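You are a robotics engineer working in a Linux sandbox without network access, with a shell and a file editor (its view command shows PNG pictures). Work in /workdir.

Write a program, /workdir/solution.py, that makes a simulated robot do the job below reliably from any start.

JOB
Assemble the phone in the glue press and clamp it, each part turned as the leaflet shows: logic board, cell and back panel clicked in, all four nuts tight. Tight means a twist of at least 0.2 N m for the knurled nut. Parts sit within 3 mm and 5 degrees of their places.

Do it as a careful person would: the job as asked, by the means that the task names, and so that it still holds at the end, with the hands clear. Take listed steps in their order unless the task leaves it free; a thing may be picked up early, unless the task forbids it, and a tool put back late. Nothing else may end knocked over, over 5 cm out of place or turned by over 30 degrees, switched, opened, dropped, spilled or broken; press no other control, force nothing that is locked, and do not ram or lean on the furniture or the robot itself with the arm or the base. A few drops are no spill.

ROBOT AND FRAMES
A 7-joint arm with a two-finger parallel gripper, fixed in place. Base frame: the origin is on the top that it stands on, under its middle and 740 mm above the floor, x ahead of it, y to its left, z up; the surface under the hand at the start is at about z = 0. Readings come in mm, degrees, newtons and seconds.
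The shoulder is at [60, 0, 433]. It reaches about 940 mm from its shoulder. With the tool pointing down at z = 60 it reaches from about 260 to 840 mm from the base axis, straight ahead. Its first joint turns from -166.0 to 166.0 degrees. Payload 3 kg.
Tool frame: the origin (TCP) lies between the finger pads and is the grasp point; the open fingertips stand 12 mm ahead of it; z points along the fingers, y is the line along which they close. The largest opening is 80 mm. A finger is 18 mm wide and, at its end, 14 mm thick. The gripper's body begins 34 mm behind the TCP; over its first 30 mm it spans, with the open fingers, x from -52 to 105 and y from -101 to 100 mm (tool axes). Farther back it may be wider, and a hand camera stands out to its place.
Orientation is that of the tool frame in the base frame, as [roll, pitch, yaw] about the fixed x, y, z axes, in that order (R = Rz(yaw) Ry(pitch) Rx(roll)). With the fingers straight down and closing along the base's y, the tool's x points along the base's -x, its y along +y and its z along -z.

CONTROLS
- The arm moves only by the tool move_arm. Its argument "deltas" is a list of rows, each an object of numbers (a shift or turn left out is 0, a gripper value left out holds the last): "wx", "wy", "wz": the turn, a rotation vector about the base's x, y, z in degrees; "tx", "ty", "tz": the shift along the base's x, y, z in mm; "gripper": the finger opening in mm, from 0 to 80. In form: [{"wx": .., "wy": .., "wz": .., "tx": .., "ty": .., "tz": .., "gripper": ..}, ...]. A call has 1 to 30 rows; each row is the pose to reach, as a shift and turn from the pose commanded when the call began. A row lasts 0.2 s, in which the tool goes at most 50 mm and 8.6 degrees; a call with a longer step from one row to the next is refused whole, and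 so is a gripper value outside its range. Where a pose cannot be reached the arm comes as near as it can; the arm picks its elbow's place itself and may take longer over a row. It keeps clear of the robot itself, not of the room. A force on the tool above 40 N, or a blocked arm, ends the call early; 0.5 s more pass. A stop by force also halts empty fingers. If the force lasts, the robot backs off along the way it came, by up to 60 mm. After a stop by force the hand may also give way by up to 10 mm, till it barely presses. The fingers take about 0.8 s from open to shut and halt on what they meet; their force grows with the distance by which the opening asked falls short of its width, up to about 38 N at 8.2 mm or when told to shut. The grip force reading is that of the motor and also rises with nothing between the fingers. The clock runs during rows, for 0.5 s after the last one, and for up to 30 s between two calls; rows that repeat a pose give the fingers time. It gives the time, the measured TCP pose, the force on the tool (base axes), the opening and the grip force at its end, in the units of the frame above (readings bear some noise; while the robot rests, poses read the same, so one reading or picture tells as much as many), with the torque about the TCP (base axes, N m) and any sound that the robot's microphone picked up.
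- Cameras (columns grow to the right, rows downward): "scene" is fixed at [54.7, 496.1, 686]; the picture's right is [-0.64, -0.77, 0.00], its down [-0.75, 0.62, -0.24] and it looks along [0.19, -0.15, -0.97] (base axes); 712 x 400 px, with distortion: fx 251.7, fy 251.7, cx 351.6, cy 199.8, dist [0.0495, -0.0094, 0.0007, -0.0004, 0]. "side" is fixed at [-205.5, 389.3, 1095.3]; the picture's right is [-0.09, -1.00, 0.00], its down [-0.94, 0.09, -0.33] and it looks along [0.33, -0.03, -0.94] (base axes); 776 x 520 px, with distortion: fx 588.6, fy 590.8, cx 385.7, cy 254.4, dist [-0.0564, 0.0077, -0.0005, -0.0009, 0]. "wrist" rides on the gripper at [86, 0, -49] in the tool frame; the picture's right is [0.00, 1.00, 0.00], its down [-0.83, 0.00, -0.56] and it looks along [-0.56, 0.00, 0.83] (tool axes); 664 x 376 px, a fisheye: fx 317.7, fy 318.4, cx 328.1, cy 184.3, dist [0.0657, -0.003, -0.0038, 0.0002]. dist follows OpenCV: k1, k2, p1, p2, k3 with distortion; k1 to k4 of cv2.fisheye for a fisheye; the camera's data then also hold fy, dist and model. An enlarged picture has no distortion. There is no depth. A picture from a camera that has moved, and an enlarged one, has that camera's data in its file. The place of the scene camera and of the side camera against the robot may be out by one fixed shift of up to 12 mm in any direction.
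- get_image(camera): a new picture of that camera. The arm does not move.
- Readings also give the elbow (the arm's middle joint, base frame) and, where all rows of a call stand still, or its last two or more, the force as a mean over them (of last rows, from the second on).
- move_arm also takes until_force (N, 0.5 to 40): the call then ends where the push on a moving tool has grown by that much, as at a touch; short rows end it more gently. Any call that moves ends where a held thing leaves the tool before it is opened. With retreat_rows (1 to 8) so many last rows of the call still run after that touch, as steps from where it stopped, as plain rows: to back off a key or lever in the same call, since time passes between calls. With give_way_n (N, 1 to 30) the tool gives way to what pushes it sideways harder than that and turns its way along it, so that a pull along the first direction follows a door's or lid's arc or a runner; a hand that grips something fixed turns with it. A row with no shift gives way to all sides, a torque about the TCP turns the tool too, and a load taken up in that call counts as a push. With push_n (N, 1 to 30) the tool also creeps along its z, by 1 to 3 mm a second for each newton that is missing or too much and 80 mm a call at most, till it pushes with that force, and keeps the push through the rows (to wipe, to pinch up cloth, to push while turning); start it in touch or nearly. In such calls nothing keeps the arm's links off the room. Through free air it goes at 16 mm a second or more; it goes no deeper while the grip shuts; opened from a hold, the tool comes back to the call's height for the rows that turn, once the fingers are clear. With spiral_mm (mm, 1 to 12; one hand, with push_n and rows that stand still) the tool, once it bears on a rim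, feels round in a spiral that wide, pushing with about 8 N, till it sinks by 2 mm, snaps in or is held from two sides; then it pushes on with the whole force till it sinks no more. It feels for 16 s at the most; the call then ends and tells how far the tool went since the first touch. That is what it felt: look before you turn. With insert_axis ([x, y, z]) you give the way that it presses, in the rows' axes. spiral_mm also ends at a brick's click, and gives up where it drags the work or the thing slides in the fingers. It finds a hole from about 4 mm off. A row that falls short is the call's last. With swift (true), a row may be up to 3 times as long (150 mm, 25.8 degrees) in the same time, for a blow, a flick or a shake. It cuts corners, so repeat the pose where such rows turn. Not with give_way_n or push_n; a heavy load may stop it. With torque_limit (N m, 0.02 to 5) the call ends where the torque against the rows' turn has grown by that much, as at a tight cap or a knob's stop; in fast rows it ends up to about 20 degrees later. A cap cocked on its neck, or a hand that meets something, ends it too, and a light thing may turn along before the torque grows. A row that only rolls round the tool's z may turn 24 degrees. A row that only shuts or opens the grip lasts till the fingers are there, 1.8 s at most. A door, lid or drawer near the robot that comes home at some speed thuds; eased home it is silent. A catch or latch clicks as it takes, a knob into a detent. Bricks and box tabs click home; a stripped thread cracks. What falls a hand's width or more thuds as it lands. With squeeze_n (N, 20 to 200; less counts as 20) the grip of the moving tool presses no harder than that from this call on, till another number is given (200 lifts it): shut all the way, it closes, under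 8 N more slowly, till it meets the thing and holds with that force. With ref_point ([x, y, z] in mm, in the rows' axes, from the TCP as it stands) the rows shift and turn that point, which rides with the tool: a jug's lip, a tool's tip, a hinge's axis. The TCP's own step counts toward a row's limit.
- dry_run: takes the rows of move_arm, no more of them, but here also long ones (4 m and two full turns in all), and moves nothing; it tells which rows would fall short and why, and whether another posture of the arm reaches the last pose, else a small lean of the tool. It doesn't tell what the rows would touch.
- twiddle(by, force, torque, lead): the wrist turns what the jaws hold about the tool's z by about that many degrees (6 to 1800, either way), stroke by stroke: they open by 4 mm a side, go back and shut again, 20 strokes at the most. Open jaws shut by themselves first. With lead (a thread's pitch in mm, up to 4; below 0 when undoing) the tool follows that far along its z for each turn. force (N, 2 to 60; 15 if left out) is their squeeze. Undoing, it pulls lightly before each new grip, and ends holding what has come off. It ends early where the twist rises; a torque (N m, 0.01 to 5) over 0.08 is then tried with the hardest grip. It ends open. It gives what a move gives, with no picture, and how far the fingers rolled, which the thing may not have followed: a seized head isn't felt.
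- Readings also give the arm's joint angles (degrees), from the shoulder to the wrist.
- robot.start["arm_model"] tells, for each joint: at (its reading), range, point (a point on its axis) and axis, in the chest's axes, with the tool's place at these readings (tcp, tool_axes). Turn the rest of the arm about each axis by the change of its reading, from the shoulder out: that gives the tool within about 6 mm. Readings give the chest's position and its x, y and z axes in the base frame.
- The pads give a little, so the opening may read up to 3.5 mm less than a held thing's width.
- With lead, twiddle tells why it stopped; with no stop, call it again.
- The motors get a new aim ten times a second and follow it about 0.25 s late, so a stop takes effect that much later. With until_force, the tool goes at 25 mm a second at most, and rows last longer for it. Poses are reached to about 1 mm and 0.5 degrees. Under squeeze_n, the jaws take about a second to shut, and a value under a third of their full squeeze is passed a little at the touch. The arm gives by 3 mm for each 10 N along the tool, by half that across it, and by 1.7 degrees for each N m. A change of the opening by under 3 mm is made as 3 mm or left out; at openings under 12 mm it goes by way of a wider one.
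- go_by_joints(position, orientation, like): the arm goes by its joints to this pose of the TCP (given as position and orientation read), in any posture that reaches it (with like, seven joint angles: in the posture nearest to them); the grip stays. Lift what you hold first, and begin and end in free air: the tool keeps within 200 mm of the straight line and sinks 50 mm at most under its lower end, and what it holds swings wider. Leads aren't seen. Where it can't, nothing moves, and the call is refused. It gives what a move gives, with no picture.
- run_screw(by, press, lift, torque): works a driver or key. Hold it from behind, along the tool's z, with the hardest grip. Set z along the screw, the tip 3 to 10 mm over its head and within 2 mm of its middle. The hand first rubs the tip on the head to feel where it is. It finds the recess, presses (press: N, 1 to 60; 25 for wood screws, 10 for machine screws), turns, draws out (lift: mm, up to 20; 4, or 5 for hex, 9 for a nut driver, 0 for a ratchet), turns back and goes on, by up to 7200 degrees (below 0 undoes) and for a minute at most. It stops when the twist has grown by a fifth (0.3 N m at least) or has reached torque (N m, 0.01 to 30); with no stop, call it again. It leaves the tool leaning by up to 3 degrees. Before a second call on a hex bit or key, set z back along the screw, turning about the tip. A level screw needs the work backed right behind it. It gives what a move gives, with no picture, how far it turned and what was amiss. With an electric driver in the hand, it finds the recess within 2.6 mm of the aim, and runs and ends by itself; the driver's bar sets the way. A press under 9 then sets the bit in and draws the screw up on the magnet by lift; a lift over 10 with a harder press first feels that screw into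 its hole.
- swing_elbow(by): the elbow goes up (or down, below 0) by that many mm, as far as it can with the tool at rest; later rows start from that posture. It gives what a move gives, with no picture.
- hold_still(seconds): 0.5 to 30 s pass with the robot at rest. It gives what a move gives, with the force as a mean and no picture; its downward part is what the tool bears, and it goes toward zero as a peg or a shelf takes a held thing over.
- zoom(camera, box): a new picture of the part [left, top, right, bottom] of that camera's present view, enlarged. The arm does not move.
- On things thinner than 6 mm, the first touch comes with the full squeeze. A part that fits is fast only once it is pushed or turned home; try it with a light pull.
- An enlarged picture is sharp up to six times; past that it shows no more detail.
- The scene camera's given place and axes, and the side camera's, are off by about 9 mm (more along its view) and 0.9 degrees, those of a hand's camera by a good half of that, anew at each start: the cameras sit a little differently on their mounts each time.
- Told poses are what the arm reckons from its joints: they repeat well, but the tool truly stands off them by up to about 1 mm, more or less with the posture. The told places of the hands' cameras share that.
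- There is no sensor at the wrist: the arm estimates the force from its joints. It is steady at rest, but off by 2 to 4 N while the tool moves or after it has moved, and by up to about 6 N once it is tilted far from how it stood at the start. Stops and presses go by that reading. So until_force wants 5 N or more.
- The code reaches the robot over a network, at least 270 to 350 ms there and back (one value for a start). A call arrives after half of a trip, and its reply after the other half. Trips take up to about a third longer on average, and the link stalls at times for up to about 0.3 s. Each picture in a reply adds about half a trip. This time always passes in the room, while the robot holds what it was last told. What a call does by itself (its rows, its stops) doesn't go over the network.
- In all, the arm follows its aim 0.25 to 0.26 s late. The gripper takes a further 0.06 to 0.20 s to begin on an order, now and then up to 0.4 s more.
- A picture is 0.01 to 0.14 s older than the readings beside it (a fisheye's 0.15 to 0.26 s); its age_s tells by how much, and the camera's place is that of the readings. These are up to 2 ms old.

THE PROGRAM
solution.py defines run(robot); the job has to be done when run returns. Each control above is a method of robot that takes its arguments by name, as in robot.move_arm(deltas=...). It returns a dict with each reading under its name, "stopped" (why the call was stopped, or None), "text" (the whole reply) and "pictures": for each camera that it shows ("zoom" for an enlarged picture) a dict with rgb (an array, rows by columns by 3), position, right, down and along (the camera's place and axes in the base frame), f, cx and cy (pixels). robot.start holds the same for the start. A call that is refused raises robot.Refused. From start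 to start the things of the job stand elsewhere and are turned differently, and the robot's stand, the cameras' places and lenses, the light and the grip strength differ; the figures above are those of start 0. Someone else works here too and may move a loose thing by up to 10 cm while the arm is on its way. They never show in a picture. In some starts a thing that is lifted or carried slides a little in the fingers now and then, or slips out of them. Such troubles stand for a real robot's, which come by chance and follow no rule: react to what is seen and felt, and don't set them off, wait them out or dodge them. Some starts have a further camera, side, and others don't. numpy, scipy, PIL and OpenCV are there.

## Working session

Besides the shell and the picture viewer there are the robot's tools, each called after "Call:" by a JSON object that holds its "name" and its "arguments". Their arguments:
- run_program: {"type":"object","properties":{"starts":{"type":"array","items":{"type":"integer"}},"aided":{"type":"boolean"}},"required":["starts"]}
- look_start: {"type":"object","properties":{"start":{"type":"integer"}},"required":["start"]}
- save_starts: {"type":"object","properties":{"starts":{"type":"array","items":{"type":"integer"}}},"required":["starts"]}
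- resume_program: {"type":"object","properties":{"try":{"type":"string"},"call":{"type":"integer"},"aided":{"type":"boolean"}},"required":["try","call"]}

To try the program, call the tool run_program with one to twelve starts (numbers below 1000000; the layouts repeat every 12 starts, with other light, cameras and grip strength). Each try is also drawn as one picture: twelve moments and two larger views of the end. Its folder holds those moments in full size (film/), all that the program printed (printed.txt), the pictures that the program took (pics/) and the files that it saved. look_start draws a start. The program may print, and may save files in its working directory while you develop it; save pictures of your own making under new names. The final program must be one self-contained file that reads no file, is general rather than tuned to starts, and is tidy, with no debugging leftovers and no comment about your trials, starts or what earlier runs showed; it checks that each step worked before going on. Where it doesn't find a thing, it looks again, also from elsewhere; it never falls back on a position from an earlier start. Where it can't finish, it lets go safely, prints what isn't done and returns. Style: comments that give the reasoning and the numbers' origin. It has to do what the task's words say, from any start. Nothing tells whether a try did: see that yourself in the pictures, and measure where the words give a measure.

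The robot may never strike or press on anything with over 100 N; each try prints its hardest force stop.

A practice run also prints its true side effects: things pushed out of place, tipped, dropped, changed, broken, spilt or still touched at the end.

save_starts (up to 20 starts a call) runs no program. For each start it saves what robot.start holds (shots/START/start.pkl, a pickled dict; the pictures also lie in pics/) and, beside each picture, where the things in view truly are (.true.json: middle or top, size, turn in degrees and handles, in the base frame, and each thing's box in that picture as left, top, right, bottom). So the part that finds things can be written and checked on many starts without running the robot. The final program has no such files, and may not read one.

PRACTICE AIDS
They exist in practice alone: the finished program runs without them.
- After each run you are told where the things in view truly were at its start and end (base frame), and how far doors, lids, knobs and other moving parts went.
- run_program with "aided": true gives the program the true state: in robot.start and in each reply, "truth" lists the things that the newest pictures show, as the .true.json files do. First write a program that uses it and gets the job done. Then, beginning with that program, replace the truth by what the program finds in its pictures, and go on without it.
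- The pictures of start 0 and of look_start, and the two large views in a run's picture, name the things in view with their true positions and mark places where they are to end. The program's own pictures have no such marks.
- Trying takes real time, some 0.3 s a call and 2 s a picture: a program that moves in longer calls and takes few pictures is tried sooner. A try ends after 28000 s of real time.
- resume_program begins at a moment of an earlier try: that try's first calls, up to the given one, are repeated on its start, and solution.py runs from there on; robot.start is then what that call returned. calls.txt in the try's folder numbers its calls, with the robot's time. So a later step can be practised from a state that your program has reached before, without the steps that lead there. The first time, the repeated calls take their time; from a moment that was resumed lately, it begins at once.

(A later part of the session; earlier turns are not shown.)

Call:
{"name": "run_program", "arguments": {"starts": [72,73,74,75,76,77,78,79,80,81,82,83], "aided": false}}

```text
start 72: the program ran to its end; ended at 2060 s after 990 calls; force stops 0; side effects: none; picture: runs/034_start72/film.png
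truly, at the start (base frame, mm): phone chassis middle [252.0, 654.0, 20.0], turned -77.0 degrees; rear camera middle [97.0, 659.0, 18.0], turned -77.0 degrees; buzzer motor middle [111.0, 600.0, 18.0], turned -77.0 degrees; ringer speaker middle [151.0, 671.0, 18.0], turned -77.0 degrees; port board middle [169.0, 614.0, 18.0], turned -77.0 degrees; pressure plate middle [351.0, 190.0, 21.0], turned -90.0 degrees; clamp bar middle [228.0, 230.0, 21.0], turned -90.0 degrees; clamp bar middle [228.0, 160.0, 21.0], turned -90.0 degrees; stop sleeve middle [326.0, -76.0, 12.0], turned 137.0 degrees; stop sleeve middle [296.0, 285.0, 12.0], turned 148.0 degrees; stop sleeve middle [299.0, 123.0, 20.0], turned 136.0 degrees; stop sleeve middle [65.0, 328.0, 12.0], turned 145.0 degrees; logic board middle [86.0, 728.0, 18.0], turned -77.0 degrees; pouch cell middle [79.0, 803.0, 18.0], turned -77.0 degrees; back panel middle [216.0, 809.0, 17.0], turned -77.0 degrees; knurled nut middle [51.0, 241.0, 7.0], turned 12.0 degrees
truly, at the end (base frame, mm): phone chassis middle [231.0, 400.0, 19.0], turned -90.0 degrees; rear camera middle [251.0, 453.0, 20.0], turned -90.0 degrees; buzzer motor middle [251.0, 435.0, 20.0], turned -90.0 degrees; ringer speaker middle [215.0, 349.0, 20.0], turned -91.0 degrees; port board middle [243.0, 349.0, 20.0], turned -90.0 degrees; pressure plate middle [231.0, 400.0, 30.0], turned -90.0 degrees; clamp bar middle [232.0, 439.0, 40.0], turned -90.0 degrees; clamp bar middle [232.0, 362.0, 40.0], turned -90.0 degrees; stop sleeve middle [184.0, 438.0, 24.0], turned 66.0 degrees; stop sleeve middle [279.0, 362.0, 24.0], turned -164.0 degrees; stop sleeve middle [278.0, 439.0, 24.0], turned 105.0 degrees; logic board middle [224.0, 443.0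, 20.0], turned -90.0 degrees; pouch cell middle [231.0, 392.0, 20.0], turned -90.0 degrees; back panel middle [231.0, 400.0, 24.0], turned -90.0 degrees; knurled nut middle [278.0, 362.0, 52.0], turned -53.0 degrees; knurled nut middle [278.0, 438.0, 52.0], turned -28.0 degrees
Done.

start 73: the program ran to its end; ended at 2101 s after 1030 calls; force stops 0; side effects: none; picture: runs/034_start73/film.png
truly, at the start (base frame, mm): phone chassis middle [682.0, 224.0, 20.0], turned -138.0 degrees; rear camera middle [611.0, 363.0, 18.0], turned -138.0 degrees; buzzer motor middle [567.0, 323.0, 18.0], turned -138.0 degrees; ringer speaker middle [648.0, 322.0, 18.0], turned -138.0 degrees; port board middle [607.0, 278.0, 18.0], turned -138.0 degrees; pressure plate middle [383.0, -114.0, 21.0], turned -135.0 degrees; clamp bar middle [324.0, 2.0, 21.0], turned -135.0 degrees; clamp bar middle [274.0, -48.0, 21.0], turned -135.0 degrees; stop sleeve middle [308.0, -391.0, 12.0], turned -63.0 degrees; stop sleeve middle [324.0, -354.0, 12.0], turned 73.0 degrees; stop sleeve middle [225.0, -216.0, 20.0], turned 83.0 degrees; stop sleeve middle [509.0, -56.0, 12.0], turned 39.0 degrees; logic board middle [667.0, 406.0, 18.0], turned -138.0 degrees; pouch cell middle [729.0, 448.0, 18.0], turned -138.0 degrees; back panel middle [801.0, 331.0, 17.0], turned -138.0 degrees; knurled nut middle [374.0, 216.0, 7.0], turned 47.0 degrees
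truly, at the end (base frame, mm): phone chassis middle [447.0, 120.0, 19.0], turned -135.0 degrees; rear camera middle [498.0, 143.0, 20.0], turned -135.0 degrees; buzzer motor middle [485.0, 131.0, 20.0], turned -135.0 degrees; ringer speaker middle [400.0, 96.0, 20.0], turned -135.0 degrees; port board middle [419.0, 76.0, 20.0], turned -135.0 degrees; pressure plate middle [447.0, 120.0, 30.0], turned -135.0 degrees; clamp bar middle [473.0, 147.0, 40.0], turned -135.0 degrees; clamp bar middle [419.0, 93.0, 40.0], turned -135.0 degrees; stop sleeve middle [386.0, 126.0, 24.0], turned 26.0 degrees; stop sleeve middle [507.0, 113.0, 24.0], turned 152.0 degrees; stop sleeve middle [452.0, 59.0, 24.0], turned -17.0 degrees; stop sleeve middle [440.0, 181.0, 24.0], turned -111.0 degrees; logic board middle [472.0, 156.0, 20.0], turned -135.0 degrees; pouch cell middle [441.0, 114.0, 20.0], turned -135.0 degrees; back panel middle [447.0, 120.0, 24.0], turned -135.0 degrees; knurled nut middle [440.0, 180.0, 52.0], turned 29.0 degrees
Done.

start 74: the program ran to its end; ended at 2237 s after 1096 calls; force stops 1, the hardest at 40 N; side effects: none; picture: runs/034_start74/film.png
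truly, at the start (base frame, mm): phone chassis middle [652.0, -318.0, 20.0], turned -174.0 degrees; rear camera middle [675.0, -165.0, 18.0], turned -174.0 degrees; buzzer motor middle [616.0, -171.0, 18.0], turned -174.0 degrees; ringer speaker middle [681.0, -219.0, 18.0], turned -174.0 degrees; port board middle [622.0, -231.0, 18.0], turned -174.0 degrees; pressure plate middle [240.0, -351.0, 21.0], turned 180.0 degrees; clamp bar middle [280.0, -228.0, 21.0], turned 180.0 degrees; clamp bar middle [210.0, -228.0, 21.0], turned 180.0 degrees; stop sleeve middle [391.0, -130.0, 12.0], turned 85.0 degrees; stop sleeve middle [113.0, -368.0, 20.0], turned 128.0 degrees; stop sleeve middle [384.0, -80.0, 12.0], turned 74.0 degrees; stop sleeve middle [193.0, -539.0, 12.0], turned -15.0 degrees; logic board middle [745.0, -162.0, 18.0], turned -174.0 degrees; pouch cell middle [821.0, -164.0, 18.0], turned -174.0 degrees; back panel middle [811.0, -301.0, 17.0], turned -174.0 degrees; knurled nut middle [211.0, -423.0, 7.0], turned 32.0 degrees
truly, at the end (base frame, mm): phone chassis middle [450.0, -232.0, 19.0], turned 180.0 degrees; rear camera middle [503.0, -251.0, 20.0], turned -180.0 degrees; buzzer motor middle [485.0, -251.0, 20.0], turned 180.0 degrees; ringer speaker middle [400.0, -216.0, 20.0], turned -180.0 degrees; port board middle [400.0, -243.0, 20.0], turned -180.0 degrees; pressure plate middle [450.0, -231.0, 30.0], turned -180.0 degrees; clamp bar middle [489.0, -232.0, 40.0], turned 180.0 degrees; clamp bar middle [412.0, -231.0, 40.0], turned -180.0 degrees; stop sleeve middle [412.0, -184.0, 24.0], turned 45.0 degrees; stop sleeve middle [489.0, -184.0, 24.0], turned -82.0 degrees; stop sleeve middle [413.0, -278.0, 24.0], turned 160.0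 degrees; stop sleeve middle [489.0, -278.0, 24.0], turned 95.0 degrees; logic board middle [493.0, -224.0, 20.0], turned -180.0 degrees; pouch cell middle [443.0, -232.0, 20.0], turned 180.0 degrees; back panel middle [450.0, -232.0, 24.0], turned -180.0 degrees; knurled nut middle [412.0, -184.0, 52.0], turned 154.0 degrees
speaker in its place: it has slipped out of the fingers
speaker in its place: it has slipped out of the fingers
speaker in its place: it has slipped out of the fingers
logic board in its place: it is no longer in the fingers
sleeve in its place: it has slipped out of the fingers
nut in its place: it has slipped out of the fingers
nut in its place: the fingers did not shut on it
nut in its place: it is not where it was seen
Done.

start 75: the program ran to its end; ended at 2258 s after 1077 calls; force stops 0; side effects: none; picture: runs/034_start75/film.png
truly, at the start (base frame, mm): phone chassis middle [616.0, 286.0, 20.0], turned -146.0 degrees; rear camera middle [567.0, 433.0, 18.0], turned -146.0 degrees; buzzer motor middle [517.0, 400.0, 18.0], turned -146.0 degrees; ringer speaker middle [597.0, 387.0, 18.0], turned -146.0 degrees; port board middle [550.0, 350.0, 18.0], turned -146.0 degrees; pressure plate middle [383.0, -114.0, 21.0], turned -135.0 degrees; clamp bar middle [324.0, 2.0, 21.0], turned -135.0 degrees; clamp bar middle [274.0, -48.0, 21.0], turned -135.0 degrees; stop sleeve middle [349.0, 204.0, 12.0], turned -115.0 degrees; stop sleeve middle [415.0, -351.0, 12.0], turned 114.0 degrees; stop sleeve middle [517.0, -71.0, 12.0], turned 146.0 degrees; stop sleeve middle [221.0, -69.0, 20.0], turned 25.0 degrees; logic board middle [628.0, 468.0, 18.0], turned -146.0 degrees; pouch cell middle [696.0, 501.0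, 18.0], turned -146.0 degrees; back panel middle [750.0, 374.0, 17.0], turned -146.0 degrees; knurled nut middle [158.0, -316.0, 7.0], turned 125.0 degrees
truly, at the end (base frame, mm): phone chassis middle [447.0, 120.0, 19.0], turned -135.0 degrees; rear camera middle [498.0, 143.0, 20.0], turned -135.0 degrees; buzzer motor middle [485.0, 130.0, 20.0], turned -135.0 degrees; ringer speaker middle [399.0, 95.0, 20.0], turned -134.0 degrees; port board middle [418.0, 76.0, 20.0], turned -135.0 degrees; pressure plate middle [447.0, 120.0, 30.0], turned -135.0 degrees; clamp bar middle [473.0, 147.0, 40.0], turned -135.0 degrees; clamp bar middle [419.0, 93.0, 40.0], turned -135.0 degrees; stop sleeve middle [439.0, 180.0, 24.0], turned -125.0 degrees; stop sleeve middle [386.0, 126.0, 24.0], turned -123.0 degrees; stop sleeve middle [507.0, 113.0, 24.0], turned 166.0 degrees; stop sleeve middle [452.0, 59.0, 24.0], turned -63.0 degrees; logic board middle [471.0, 156.0, 20.0], turned -135.0 degrees; pouch cell middle [441.0, 114.0, 20.0], turned -135.0 degrees; back panel middle [447.0, 120.0, 24.0], turned -135.0 degrees; knurled nut middle [506.0, 113.0, 51.0], turned 83.0 degrees
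logic board in its place: it has slipped out of the fingers
logic board in its place: it had to be dragged clear
sleeve in its place: no free route was found
Done.

start 76: the program ran to its end; ended at 2358 s after 1080 calls; force stops 0; side effects: none; picture: runs/034_start76/film.png
truly, at the start (base frame, mm): phone chassis middle [657.0, -341.0, 20.0], turned -159.0 degrees; rear camera middle [641.0, -186.0, 18.0], turned -159.0 degrees; buzzer motor middle [585.0, -207.0, 18.0], turned -159.0 degrees; ringer speaker middle [660.0, -237.0, 18.0], turned -159.0 degrees; port board middle [606.0, -263.0, 18.0], turned -159.0 degrees; pressure plate middle [161.0, -348.0, 21.0], turned 180.0 degrees; clamp bar middle [202.0, -226.0, 21.0], turned 180.0 degrees; clamp bar middle [132.0, -225.0, 21.0], turned 180.0 degrees; stop sleeve middle [274.0, -124.0, 12.0], turned 56.0 degrees; stop sleeve middle [169.0, -425.0, 12.0], turned -84.0 degrees; stop sleeve middle [413.0, -364.0, 12.0], turned -153.0 degrees; stop sleeve middle [342.0, -418.0, 12.0], turned -36.0 degrees; logic board middle [708.0, -166.0, 18.0], turned -159.0 degrees; pouch cell middle [782.0, -149.0, 18.0], turned -159.0 degrees; back panel middle [806.0, -284.0, 17.0], turned -159.0 degrees; knurled nut middle [213.0, -74.0, 7.0], turned 2.0 degrees
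truly, at the end (base frame, mm): phone chassis middle [400.0, -232.0, 19.0], turned -180.0 degrees; rear camera middle [453.0, -251.0, 20.0], turned 90.0 degrees; buzzer motor middle [435.0, -252.0, 20.0], turned -180.0 degrees; ringer speaker middle [350.0, -216.0, 20.0], turned -180.0 degrees; port board middle [350.0, -243.0, 20.0], turned -180.0 degrees; pressure plate middle [399.0, -231.0, 30.0], turned 180.0 degrees; clamp bar middle [438.0, -230.0, 40.0], turned 180.0 degrees; clamp bar middle [361.0, -230.0, 40.0], turned -180.0 degrees; stop sleeve middle [361.0, -278.0, 24.0], turned 6.0 degrees; stop sleeve middle [362.0, -185.0, 24.0], turned 106.0 degrees; stop sleeve middle [438.0, -185.0, 24.0], turned -113.0 degrees; stop sleeve middle [438.0, -278.0, 24.0], turned 165.0 degrees; logic board middle [443.0, -224.0, 20.0], turned -180.0 degrees; pouch cell middle [392.0, -232.0, 20.0], turned -180.0 degrees; back panel middle [400.0, -232.0, 24.0], turned -180.0 degrees; knurled nut middle [362.0, -278.0, 51.0], turned -97.0 degrees
camera in its place: it has slipped out of the fingers
camera in its place: it has to be taken another way
Done.

start 77: the program ran to its end; ended at 1964 s after 943 calls; force stops 1, the hardest at 40 N; side effects: none; picture: runs/034_start77/film.png
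truly, at the start (base frame, mm): phone chassis middle [723.0, 246.0, 20.0], turned -114.0 degrees; rear camera middle [603.0, 344.0, 18.0], turned -114.0 degrees; buzzer motor middle [578.0, 289.0, 18.0], turned -114.0 degrees; ringer speaker middle [653.0, 321.0, 18.0], turned -114.0 degrees; port board middle [633.0, 264.0, 18.0], turned -114.0 degrees; pressure plate middle [386.0, -116.0, 21.0], turned -136.0 degrees; clamp bar middle [329.0, 0.0, 21.0], turned -136.0 degrees; clamp bar middle [279.0, -48.0, 21.0], turned -136.0 degrees; stop sleeve middle [396.0, -222.0, 12.0], turned 25.0 degrees; stop sleeve middle [165.0, 48.0, 12.0], turned -55.0 degrees; stop sleeve middle [269.0, -84.0, 20.0], turned 42.0 degrees; stop sleeve middle [289.0, -141.0, 20.0], turned -154.0 degrees; logic board middle [636.0, 405.0, 18.0], turned -114.0 degrees; pouch cell middle [676.0, 470.0, 18.0], turned -114.0 degrees; back panel middle [789.0, 392.0, 17.0], turned -114.0 degrees; knurled nut middle [239.0, 136.0, 7.0], turned -165.0 degrees
truly, at the end (base frame, mm): phone chassis middle [446.0, 119.0, 19.0], turned -135.0 degrees; rear camera middle [497.0, 143.0, 20.0], turned -135.0 degrees; buzzer motor middle [485.0, 130.0, 20.0], turned -135.0 degrees; ringer speaker middle [399.0, 95.0, 20.0], turned -135.0 degrees; port board middle [418.0, 75.0, 20.0], turned -135.0 degrees; pressure plate middle [446.0, 119.0, 30.0], turned -135.0 degrees; clamp bar middle [473.0, 146.0, 40.0], turned -135.0 degrees; clamp bar middle [418.0, 93.0, 40.0], turned -135.0 degrees; stop sleeve middle [506.0, 113.0, 24.0], turned -154.0 degrees; stop sleeve middle [453.0, 59.0, 24.0], turned -85.0 degrees; stop sleeve middle [439.0, 179.0, 24.0], turned -12.0 degrees; stop sleeve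 middle [385.0, 125.0, 24.0], turned -97.0 degrees; logic board middle [471.0, 155.0, 20.0], turned -135.0 degrees; pouch cell middle [441.0, 114.0, 20.0], turned -135.0 degrees; back panel middle [446.0, 119.0, 24.0], turned -135.0 degrees; knurled nut middle [440.0, 180.0, 52.0], turned 148.0 degrees
Done.

start 78: the program ran to its end; ended at 2025 s after 974 calls; force stops 0; side effects: none; picture: runs/034_start78/film.png
truly, at the start (base frame, mm): phone chassis middle [723.0, 215.0, 20.0], turned -111.0 degrees; rear camera middle [598.0, 307.0, 18.0], turned -111.0 degrees; buzzer motor middle [576.0, 251.0, 18.0], turned -111.0 degrees; ringer speaker middle [649.0, 287.0, 18.0], turned -111.0 degrees; port board middle [632.0, 229.0, 18.0], turned -111.0 degrees; pressure plate middle [380.0, -97.0, 21.0], turned -133.0 degrees; clamp bar middle [317.0, 16.0, 21.0], turned -133.0 degrees; clamp bar middle [269.0, -36.0, 21.0], turned -133.0 degrees; stop sleeve middle [494.0, -50.0, 12.0], turned -67.0 degrees; stop sleeve middle [444.0, -171.0, 12.0], turned -44.0 degrees; stop sleeve middle [476.0, -6.0, 12.0], turned -92.0 degrees; stop sleeve middle [167.0, -271.0, 12.0], turned -39.0 degrees; logic board middle [628.0, 371.0, 18.0], turned -111.0 degrees; pouch cell middle [665.0, 437.0, 18.0], turned -111.0 degrees; back panel middle [781.0, 364.0, 17.0], turned -111.0 degrees; knurled nut middle [282.0, -206.0, 15.0], turned 157.0 degrees
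truly, at the end (base frame, mm): phone chassis middle [446.0, 120.0, 19.0], turned -135.0 degrees; rear camera middle [498.0, 143.0, 20.0], turned -135.0 degrees; buzzer motor middle [485.0, 131.0, 20.0], turned -135.0 degrees; ringer speaker middle [399.0, 95.0, 20.0], turned -135.0 degrees; port board middle [418.0, 76.0, 20.0], turned -135.0 degrees; pressure plate middle [447.0, 120.0, 30.0], turned -135.0 degrees; clamp bar middle [472.0, 146.0, 40.0], turned -135.0 degrees; clamp bar middle [419.0, 93.0, 40.0], turned -135.0 degrees; stop sleeve middle [506.0, 113.0, 24.0], turned -27.0 degrees; stop sleeve middle [440.0, 180.0, 24.0], turned -44.0 degrees; stop sleeve middle [386.0, 126.0, 24.0], turned -123.0 degrees; stop sleeve middle [452.0, 60.0, 24.0], turned -109.0 degrees; logic board middle [471.0, 156.0, 20.0], turned -135.0 degrees; pouch cell middle [441.0, 114.0, 20.0], turned -135.0 degrees; back panel middle [446.0, 120.0, 24.0], turned -135.0 degrees; knurled nut middle [506.0, 113.0, 52.0], turned -143.0 degrees
Done.

start 79: the program ran to its end; ended at 2389 s after 1182 calls; force stops 1, the hardest at 40 N; side effects: none; picture: runs/034_start79/film.png
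truly, at the start (base frame, mm): phone chassis middle [369.0, 43.0, 20.0], turned -93.0 degrees; rear camera middle [221.0, 92.0, 18.0], turned -93.0 degrees; buzzer motor middle [218.0, 32.0, 18.0], turned -93.0 degrees; ringer speaker middle [276.0, 89.0, 18.0], turned -93.0 degrees; port board middle [278.0, 28.0, 18.0], turned -93.0 degrees; pressure plate middle [256.0, -460.0, 21.0], turned -105.0 degrees; clamp bar middle [147.0, -390.0, 21.0], turned -105.0 degrees; clamp bar middle [129.0, -458.0, 21.0], turned -105.0 degrees; stop sleeve middle [412.0, -558.0, 12.0], turned 34.0 degrees; stop sleeve middle [392.0, -244.0, 12.0], turned 152.0 degrees; stop sleeve middle [328.0, -296.0, 12.0], turned 104.0 degrees; stop sleeve middle [181.0, -434.0, 20.0], turned 59.0 degrees; logic board middle [230.0, 161.0, 18.0], turned -93.0 degrees; pouch cell middle [245.0, 236.0, 18.0], turned -93.0 degrees; back panel middle [378.0, 203.0, 17.0], turned -93.0 degrees; knurled nut middle [418.0, -705.0, 7.0], turned -102.0 degrees
truly, at the end (base frame, mm): phone chassis middle [231.0, -200.0, 19.0], turned -90.0 degrees; rear camera middle [251.0, -146.0, 20.0], turned -90.0 degrees; buzzer motor middle [250.0, -165.0, 20.0], turned -90.0 degrees; ringer speaker middle [214.0, -250.0, 20.0], turned -90.0 degrees; port board middle [242.0, -250.0, 20.0], turned -90.0 degrees; pressure plate middle [232.0, -199.0, 30.0], turned -90.0 degrees; clamp bar middle [230.0, -161.0, 40.0], turned -90.0 degrees; clamp bar middle [230.0, -238.0, 40.0], turned -90.0 degrees; stop sleeve middle [279.0, -162.0, 24.0], turned 174.0 degrees; stop sleeve middle [185.0, -238.0, 24.0], turned 112.0 degrees; stop sleeve middle [278.0, -239.0, 24.0], turned -148.0 degrees; stop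 sleeve middle [184.0, -162.0, 24.0], turned 139.0 degrees; logic board middle [223.0, -157.0, 20.0], turned -90.0 degrees; pouch cell middle [231.0, -207.0, 20.0], turned -90.0 degrees; back panel middle [231.0, -200.0, 24.0], turned -90.0 degrees; knurled nut middle [278.0, -162.0, 52.0], turned 22.0 degrees
camera in its place: it is not where it was seen
camera in its place: it has to be taken another way
Done.

start 80: the program ran to its end; ended at 2592 s after 1347 calls; force stops 4, the hardest at 42 N; side effects: none; picture: runs/034_start80/film.png
truly, at the start (base frame, mm): phone chassis middle [371.0, 118.0, 20.0], turned -80.0 degrees; rear camera middle [216.0, 133.0, 18.0], turned -80.0 degrees; buzzer motor middle [226.0, 73.0, 18.0], turned -80.0 degrees; ringer speaker middle [271.0, 142.0, 18.0], turned -80.0 degrees; port board middle [285.0, 83.0, 18.0], turned -80.0 degrees; pressure plate middle [241.0, -304.0, 21.0], turned -95.0 degrees; clamp bar middle [122.0, -254.0, 21.0], turned -95.0 degrees; clamp bar middle [116.0, -323.0, 21.0], turned -95.0 degrees; stop sleeve middle [404.0, -514.0, 12.0], turned -70.0 degrees; stop sleeve middle [412.0, -65.0, 12.0], turned -33.0 degrees; stop sleeve middle [497.0, -519.0, 12.0], turned 47.0 degrees; stop sleeve middle [239.0, -388.0, 20.0], turned -140.0 degrees; logic board middle [210.0, 202.0, 18.0], turned -80.0 degrees; pouch cell middle [207.0, 278.0, 18.0], turned -80.0 degrees; back panel middle [344.0, 276.0, 17.0], turned -80.0 degrees; knurled nut middle [318.0, -543.0, 7.0], turned 177.0 degrees
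truly, at the end (base frame, mm): phone chassis middle [231.0, -100.0, 19.0], turned -90.0 degrees; ringer speaker middle [214.0, -150.0, 20.0], turned -90.0 degrees; port board middle [241.0, -150.0, 20.0], turned -90.0 degrees; pressure plate middle [231.0, -100.0, 30.0], turned -90.0 degrees; clamp bar middle [230.0, -62.0, 40.0], turned -90.0 degrees; clamp bar middle [230.0, -137.0, 40.0], turned -90.0 degrees; stop sleeve middle [183.0, -138.0, 24.0], turned 30.0 degrees; stop sleeve middle [279.0, -138.0, 24.0], turned -44.0 degrees; stop sleeve middle [184.0, -62.0, 24.0], turned -102.0 degrees; stop sleeve middle [278.0, -62.0, 24.0], turned -80.0 degrees; pouch cell middle [231.0, -107.0, 20.0], turned -90.0 degrees; back panel middle [231.0, -100.0, 24.0], turned -90.0 degrees; knurled nut middle [184.0, -62.0, 52.0], turned -38.0 degrees; knurled nut middle [278.0, -62.0, 51.0], turned -161.0 degrees; knurled nut middle [184.0, -138.0, 52.0], turned -102.0 degrees; knurled nut middle [278.0, -138.0, 52.0], turned 172.0 degrees
chassis in its place: it has to be taken another way
back panel in its place: it has to be taken another way
nut tight: it is no longer in the fingers
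Done.

start 81: the program ran to its end; ended at 2016 s after 1001 calls; force stops 0; side effects: none; picture: runs/034_start81/film.png
truly, at the start (base frame, mm): phone chassis middle [713.0, -267.0, 20.0], turned -166.0 degrees; rear camera middle [716.0, -112.0, 18.0], turned -166.0 degrees; buzzer motor middle [658.0, -126.0, 18.0], turned -166.0 degrees; ringer speaker middle [729.0, -165.0, 18.0], turned -166.0 degrees; port board middle [672.0, -184.0, 18.0], turned -166.0 degrees; pressure plate middle [240.0, -351.0, 21.0], turned 180.0 degrees; clamp bar middle [280.0, -228.0, 21.0], turned 180.0 degrees; clamp bar middle [210.0, -228.0, 21.0], turned 180.0 degrees; stop sleeve middle [466.0, -385.0, 12.0], turned -150.0 degrees; stop sleeve middle [495.0, -83.0, 12.0], turned 56.0 degrees; stop sleeve middle [-36.0, -203.0, 12.0], turned 164.0 degrees; stop sleeve middle [515.0, -350.0, 12.0], turned -122.0 degrees; logic board middle [785.0, -100.0, 18.0], turned -166.0 degrees; pouch cell middle [860.0, -92.0, 18.0], turned -166.0 degrees; back panel middle [868.0, -229.0, 17.0], turned -166.0 degrees; knurled nut middle [18.0, -520.0, 7.0], turned -76.0 degrees
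truly, at the end (base frame, mm): phone chassis middle [450.0, -232.0, 19.0], turned -180.0 degrees; rear camera middle [503.0, -252.0, 20.0], turned 179.0 degrees; buzzer motor middle [486.0, -251.0, 20.0], turned 180.0 degrees; ringer speaker middle [400.0, -215.0, 20.0], turned -180.0 degrees; port board middle [400.0, -243.0, 20.0], turned 179.0 degrees; pressure plate middle [450.0, -231.0, 30.0], turned -180.0 degrees; clamp bar middle [488.0, -232.0, 40.0], turned -180.0 degrees; clamp bar middle [413.0, -231.0, 40.0], turned -180.0 degrees; stop sleeve middle [489.0, -279.0, 24.0], turned 151.0 degrees; stop sleeve middle [489.0, -184.0, 24.0], turned -155.0 degrees; stop sleeve middle [411.0, -278.0, 24.0], turned 153.0 degrees; stop sleeve middle [412.0, -184.0, 24.0], turned -92.0 degrees; logic board middle [493.0, -224.0, 20.0], turned -180.0 degrees; pouch cell middle [443.0, -232.0, 20.0], turned -180.0 degrees; back panel middle [450.0, -232.0, 24.0], turned 180.0 degrees; knurled nut middle [412.0, -184.0, 52.0], turned 36.0 degrees
Done.

start 82: the program ran to its end; ended at 2115 s after 1021 calls; force stops 0; side effects: none; picture: runs/034_start82/film.png
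truly, at the start (base frame, mm): phone chassis middle [646.0, -262.0, 20.0], turned 177.0 degrees; rear camera middle [692.0, -114.0, 18.0], turned 177.0 degrees; buzzer motor middle [633.0, -112.0, 18.0], turned 177.0 degrees; ringer speaker middle [690.0, -169.0, 18.0], turned 177.0 degrees; port board middle [630.0, -171.0, 18.0], turned 177.0 degrees; pressure plate middle [200.0, -338.0, 21.0], turned 178.0 degrees; clamp bar middle [244.0, -216.0, 21.0], turned 178.0 degrees; clamp bar middle [174.0, -214.0, 21.0], turned 178.0 degrees; stop sleeve middle [342.0, -329.0, 12.0], turned 112.0 degrees; stop sleeve middle [337.0, -286.0, 12.0], turned 37.0 degrees; stop sleeve middle [379.0, -377.0, 12.0], turned 62.0 degrees; stop sleeve middle [133.0, -195.0, 20.0], turned 44.0 degrees; logic board middle [762.0, -123.0, 18.0], turned 177.0 degrees; pouch cell middle [837.0, -136.0, 18.0], turned 177.0 degrees; back panel middle [805.0, -270.0, 17.0], turned 177.0 degrees; knurled nut middle [295.0, -81.0, 7.0], turned -39.0 degrees
truly, at the end (base frame, mm): phone chassis middle [450.0, -231.0, 19.0], turned 180.0 degrees; rear camera middle [504.0, -251.0, 20.0], turned 180.0 degrees; buzzer motor middle [485.0, -251.0, 20.0], turned 180.0 degrees; ringer speaker middle [400.0, -215.0, 20.0], turned 178.0 degrees; port board middle [400.0, -243.0, 20.0], turned 180.0 degrees; pressure plate middle [450.0, -231.0, 30.0], turned 180.0 degrees; clamp bar middle [488.0, -231.0, 40.0], turned 180.0 degrees; clamp bar middle [412.0, -230.0, 40.0], turned -180.0 degrees; stop sleeve middle [412.0, -185.0, 24.0], turned -28.0 degrees; stop sleeve middle [489.0, -185.0, 24.0], turned -33.0 degrees; stop sleeve middle [488.0, -278.0, 24.0], turned -77.0 degrees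; stop sleeve middle [412.0, -277.0, 24.0], turned 30.0 degrees; logic board middle [493.0, -224.0, 20.0], turned 180.0 degrees; pouch cell middle [443.0, -231.0, 20.0], turned 180.0 degrees; back panel middle [450.0, -231.0, 24.0], turned -180.0 degrees; knurled nut middle [412.0, -278.0, 51.0], turned -89.0 degrees
Done.

start 83: the program ran to its end; ended at 2035 s after 988 calls; force stops 0; side effects: none; picture: runs/034_start83/film.png
truly, at the start (base frame, mm): phone chassis middle [608.0, 250.0, 20.0], turned -135.0 degrees; rear camera middle [530.0, 385.0, 18.0], turned -135.0 degrees; buzzer motor middle [488.0, 342.0, 18.0], turned -135.0 degrees; ringer speaker middle [569.0, 346.0, 18.0], turned -135.0 degrees; port board middle [530.0, 300.0, 18.0], turned -135.0 degrees; pressure plate middle [383.0, -114.0, 21.0], turned -135.0 degrees; clamp bar middle [324.0, 1.0, 21.0], turned -135.0 degrees; clamp bar middle [274.0, -48.0, 21.0], turned -135.0 degrees; stop sleeve middle [313.0, 144.0, 12.0], turned -78.0 degrees; stop sleeve middle [404.0, -166.0, 12.0], turned 12.0 degrees; stop sleeve middle [523.0, 2.0, 12.0], turned 21.0 degrees; stop sleeve middle [315.0, 60.0, 20.0], turned -103.0 degrees; logic board middle [583.0, 431.0, 18.0], turned -135.0 degrees; pouch cell middle [644.0, 476.0, 18.0], turned -135.0 degrees; back panel middle [721.0, 363.0, 17.0], turned -135.0 degrees; knurled nut middle [276.0, -290.0, 8.0], turned -54.0 degrees
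truly, at the end (base frame, mm): phone chassis middle [446.0, 120.0, 19.0], turned -135.0 degrees; rear camera middle [497.0, 143.0, 20.0], turned -136.0 degrees; ringer speaker middle [398.0, 96.0, 20.0], turned -136.0 degrees; port board middle [418.0, 75.0, 20.0], turned -135.0 degrees; pressure plate middle [447.0, 120.0, 30.0], turned -135.0 degrees; clamp bar middle [473.0, 147.0, 40.0], turned -135.0 degrees; clamp bar middle [419.0, 93.0, 40.0], turned -135.0 degrees; stop sleeve middle [440.0, 180.0, 24.0], turned -118.0 degrees; stop sleeve middle [506.0, 113.0, 24.0], turned -179.0 degrees; stop sleeve middle [387.0, 126.0, 24.0], turned -139.0 degrees; stop sleeve middle [453.0, 59.0, 24.0], turned -153.0 degrees; logic board middle [471.0, 155.0, 20.0], turned -135.0 degrees; pouch cell middle [440.0, 114.0, 20.0], turned -135.0 degrees; back panel middle [446.0, 120.0, 24.0], turned -135.0 degrees; knurled nut middle [506.0, 113.0, 52.0], turned 137.0 degrees; knurled nut middle [386.0, 126.0, 51.0], turned 28.0 degrees
Done.
```

View /workdir/runs/034_start80/film.png

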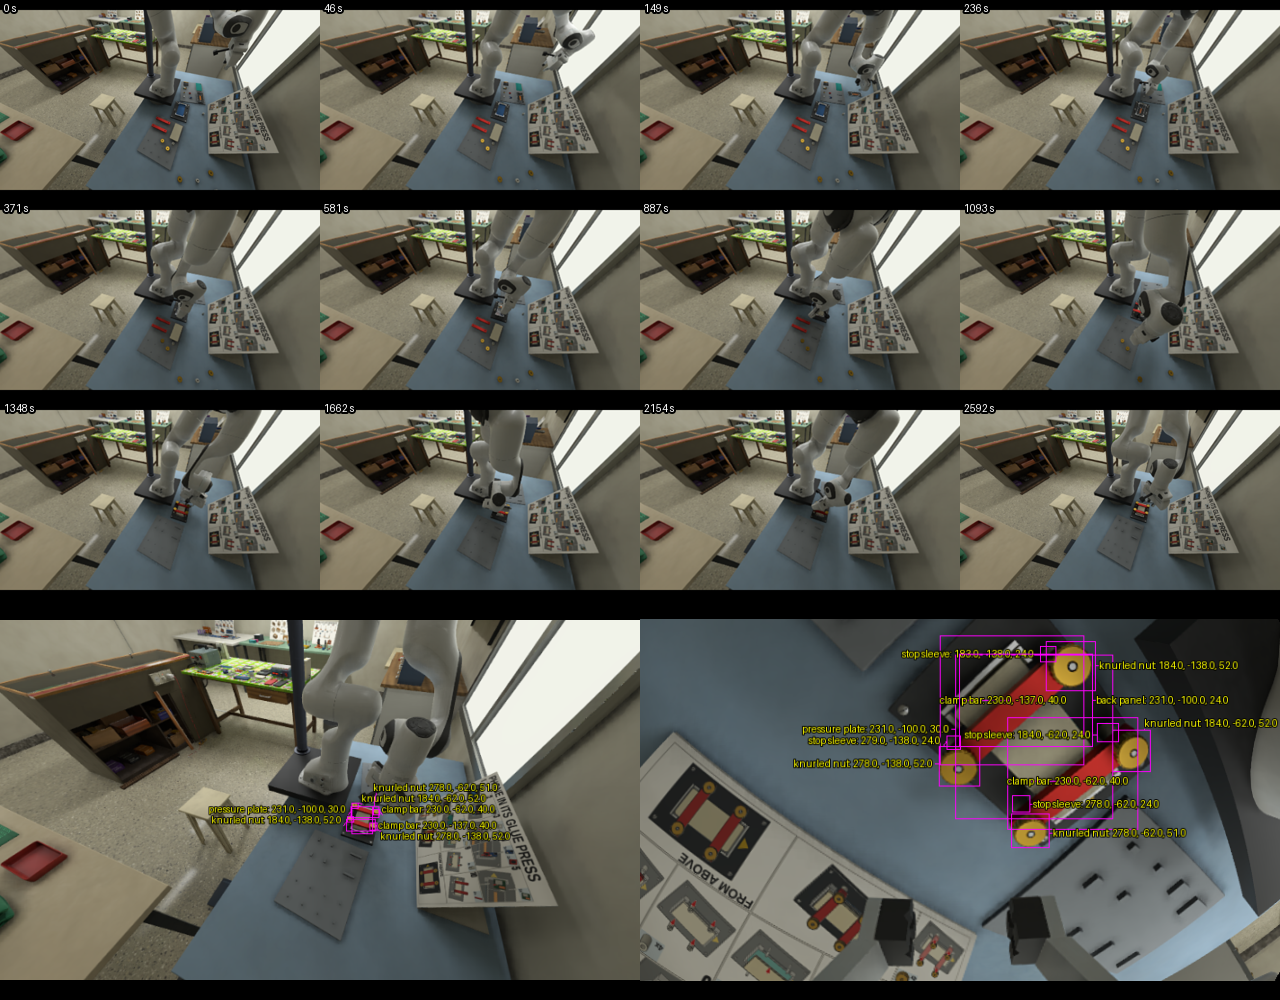

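```bash
cd /workdir; ls runs/034_start80 runs/034_start80/film; ls runs/034_start80/pics | tail -5; ls runs/034_start80/pics | wc -l; tail -5 runs/034_start80/calls.txt; du -sh runs; df -h . | tail -1
```

```text
runs/034_start80:
calls.txt
film
film.png
pics
printed.txt
solution.py

runs/034_start80/film:
00_0s.png
01_46s.png
02_149s.png
03_236s.png
04_371s.png
05_581s.png
06_887s.png
07_1093s.png
08_1348s.png
09_1662s.png
10_2154s.png
11_2592s.png
766_zoom.png
767_zoom.json
767_zoom.png
776_zoom.json
776_zoom.png
276
1330 2584.4 s move_arm
1331 2586.7 s move_arm
1332 2587.9 s move_arm
1333 2589.5 s move_arm
1334 2592.0 s move_arm
15G	runs
/dev/vda        252G   17G   66G  20% /
```

```bash
cd /workdir && cat > dev/ends.py <<'E'
"""python3 dev/ends.py RUN : the labelled end views of a run's tries, cut round the press"""
import sys,glob,cv2,numpy as np
ims=[]
for d in sorted(glob.glob(f'/workdir/runs/{sys.argv[1]}_*'),key=lambda d:int(d.split('start')[1])):
    im=cv2.imread(d+'/film.png'); h=im.shape[0]; best=None
    for part in (im[h-380:,640:],im[h-380:,:640]):
        m=(part[...,0]>200)&(part[...,2]>200)&(part[...,1]<60)
        if best is None or m.sum()>best[0]: best=(m.sum(),part)
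    p=best[1].copy(); cv2.putText(p,d.split('start')[1],(5,40),0,.9,(255,255,255),2); ims.append(p)
for k in range(0,len(ims),6):
    s=ims[k:k+6]; s+=[s[0]*0]*(len(s)%2)
    cv2.imwrite(f'/workdir/v/e{k//6}.png',np.vstack([np.hstack(s[i:i+2]) for i in range(0,len(s),2)]))
E
python3 dev/ends.py 034
```

```text
(no output)
```

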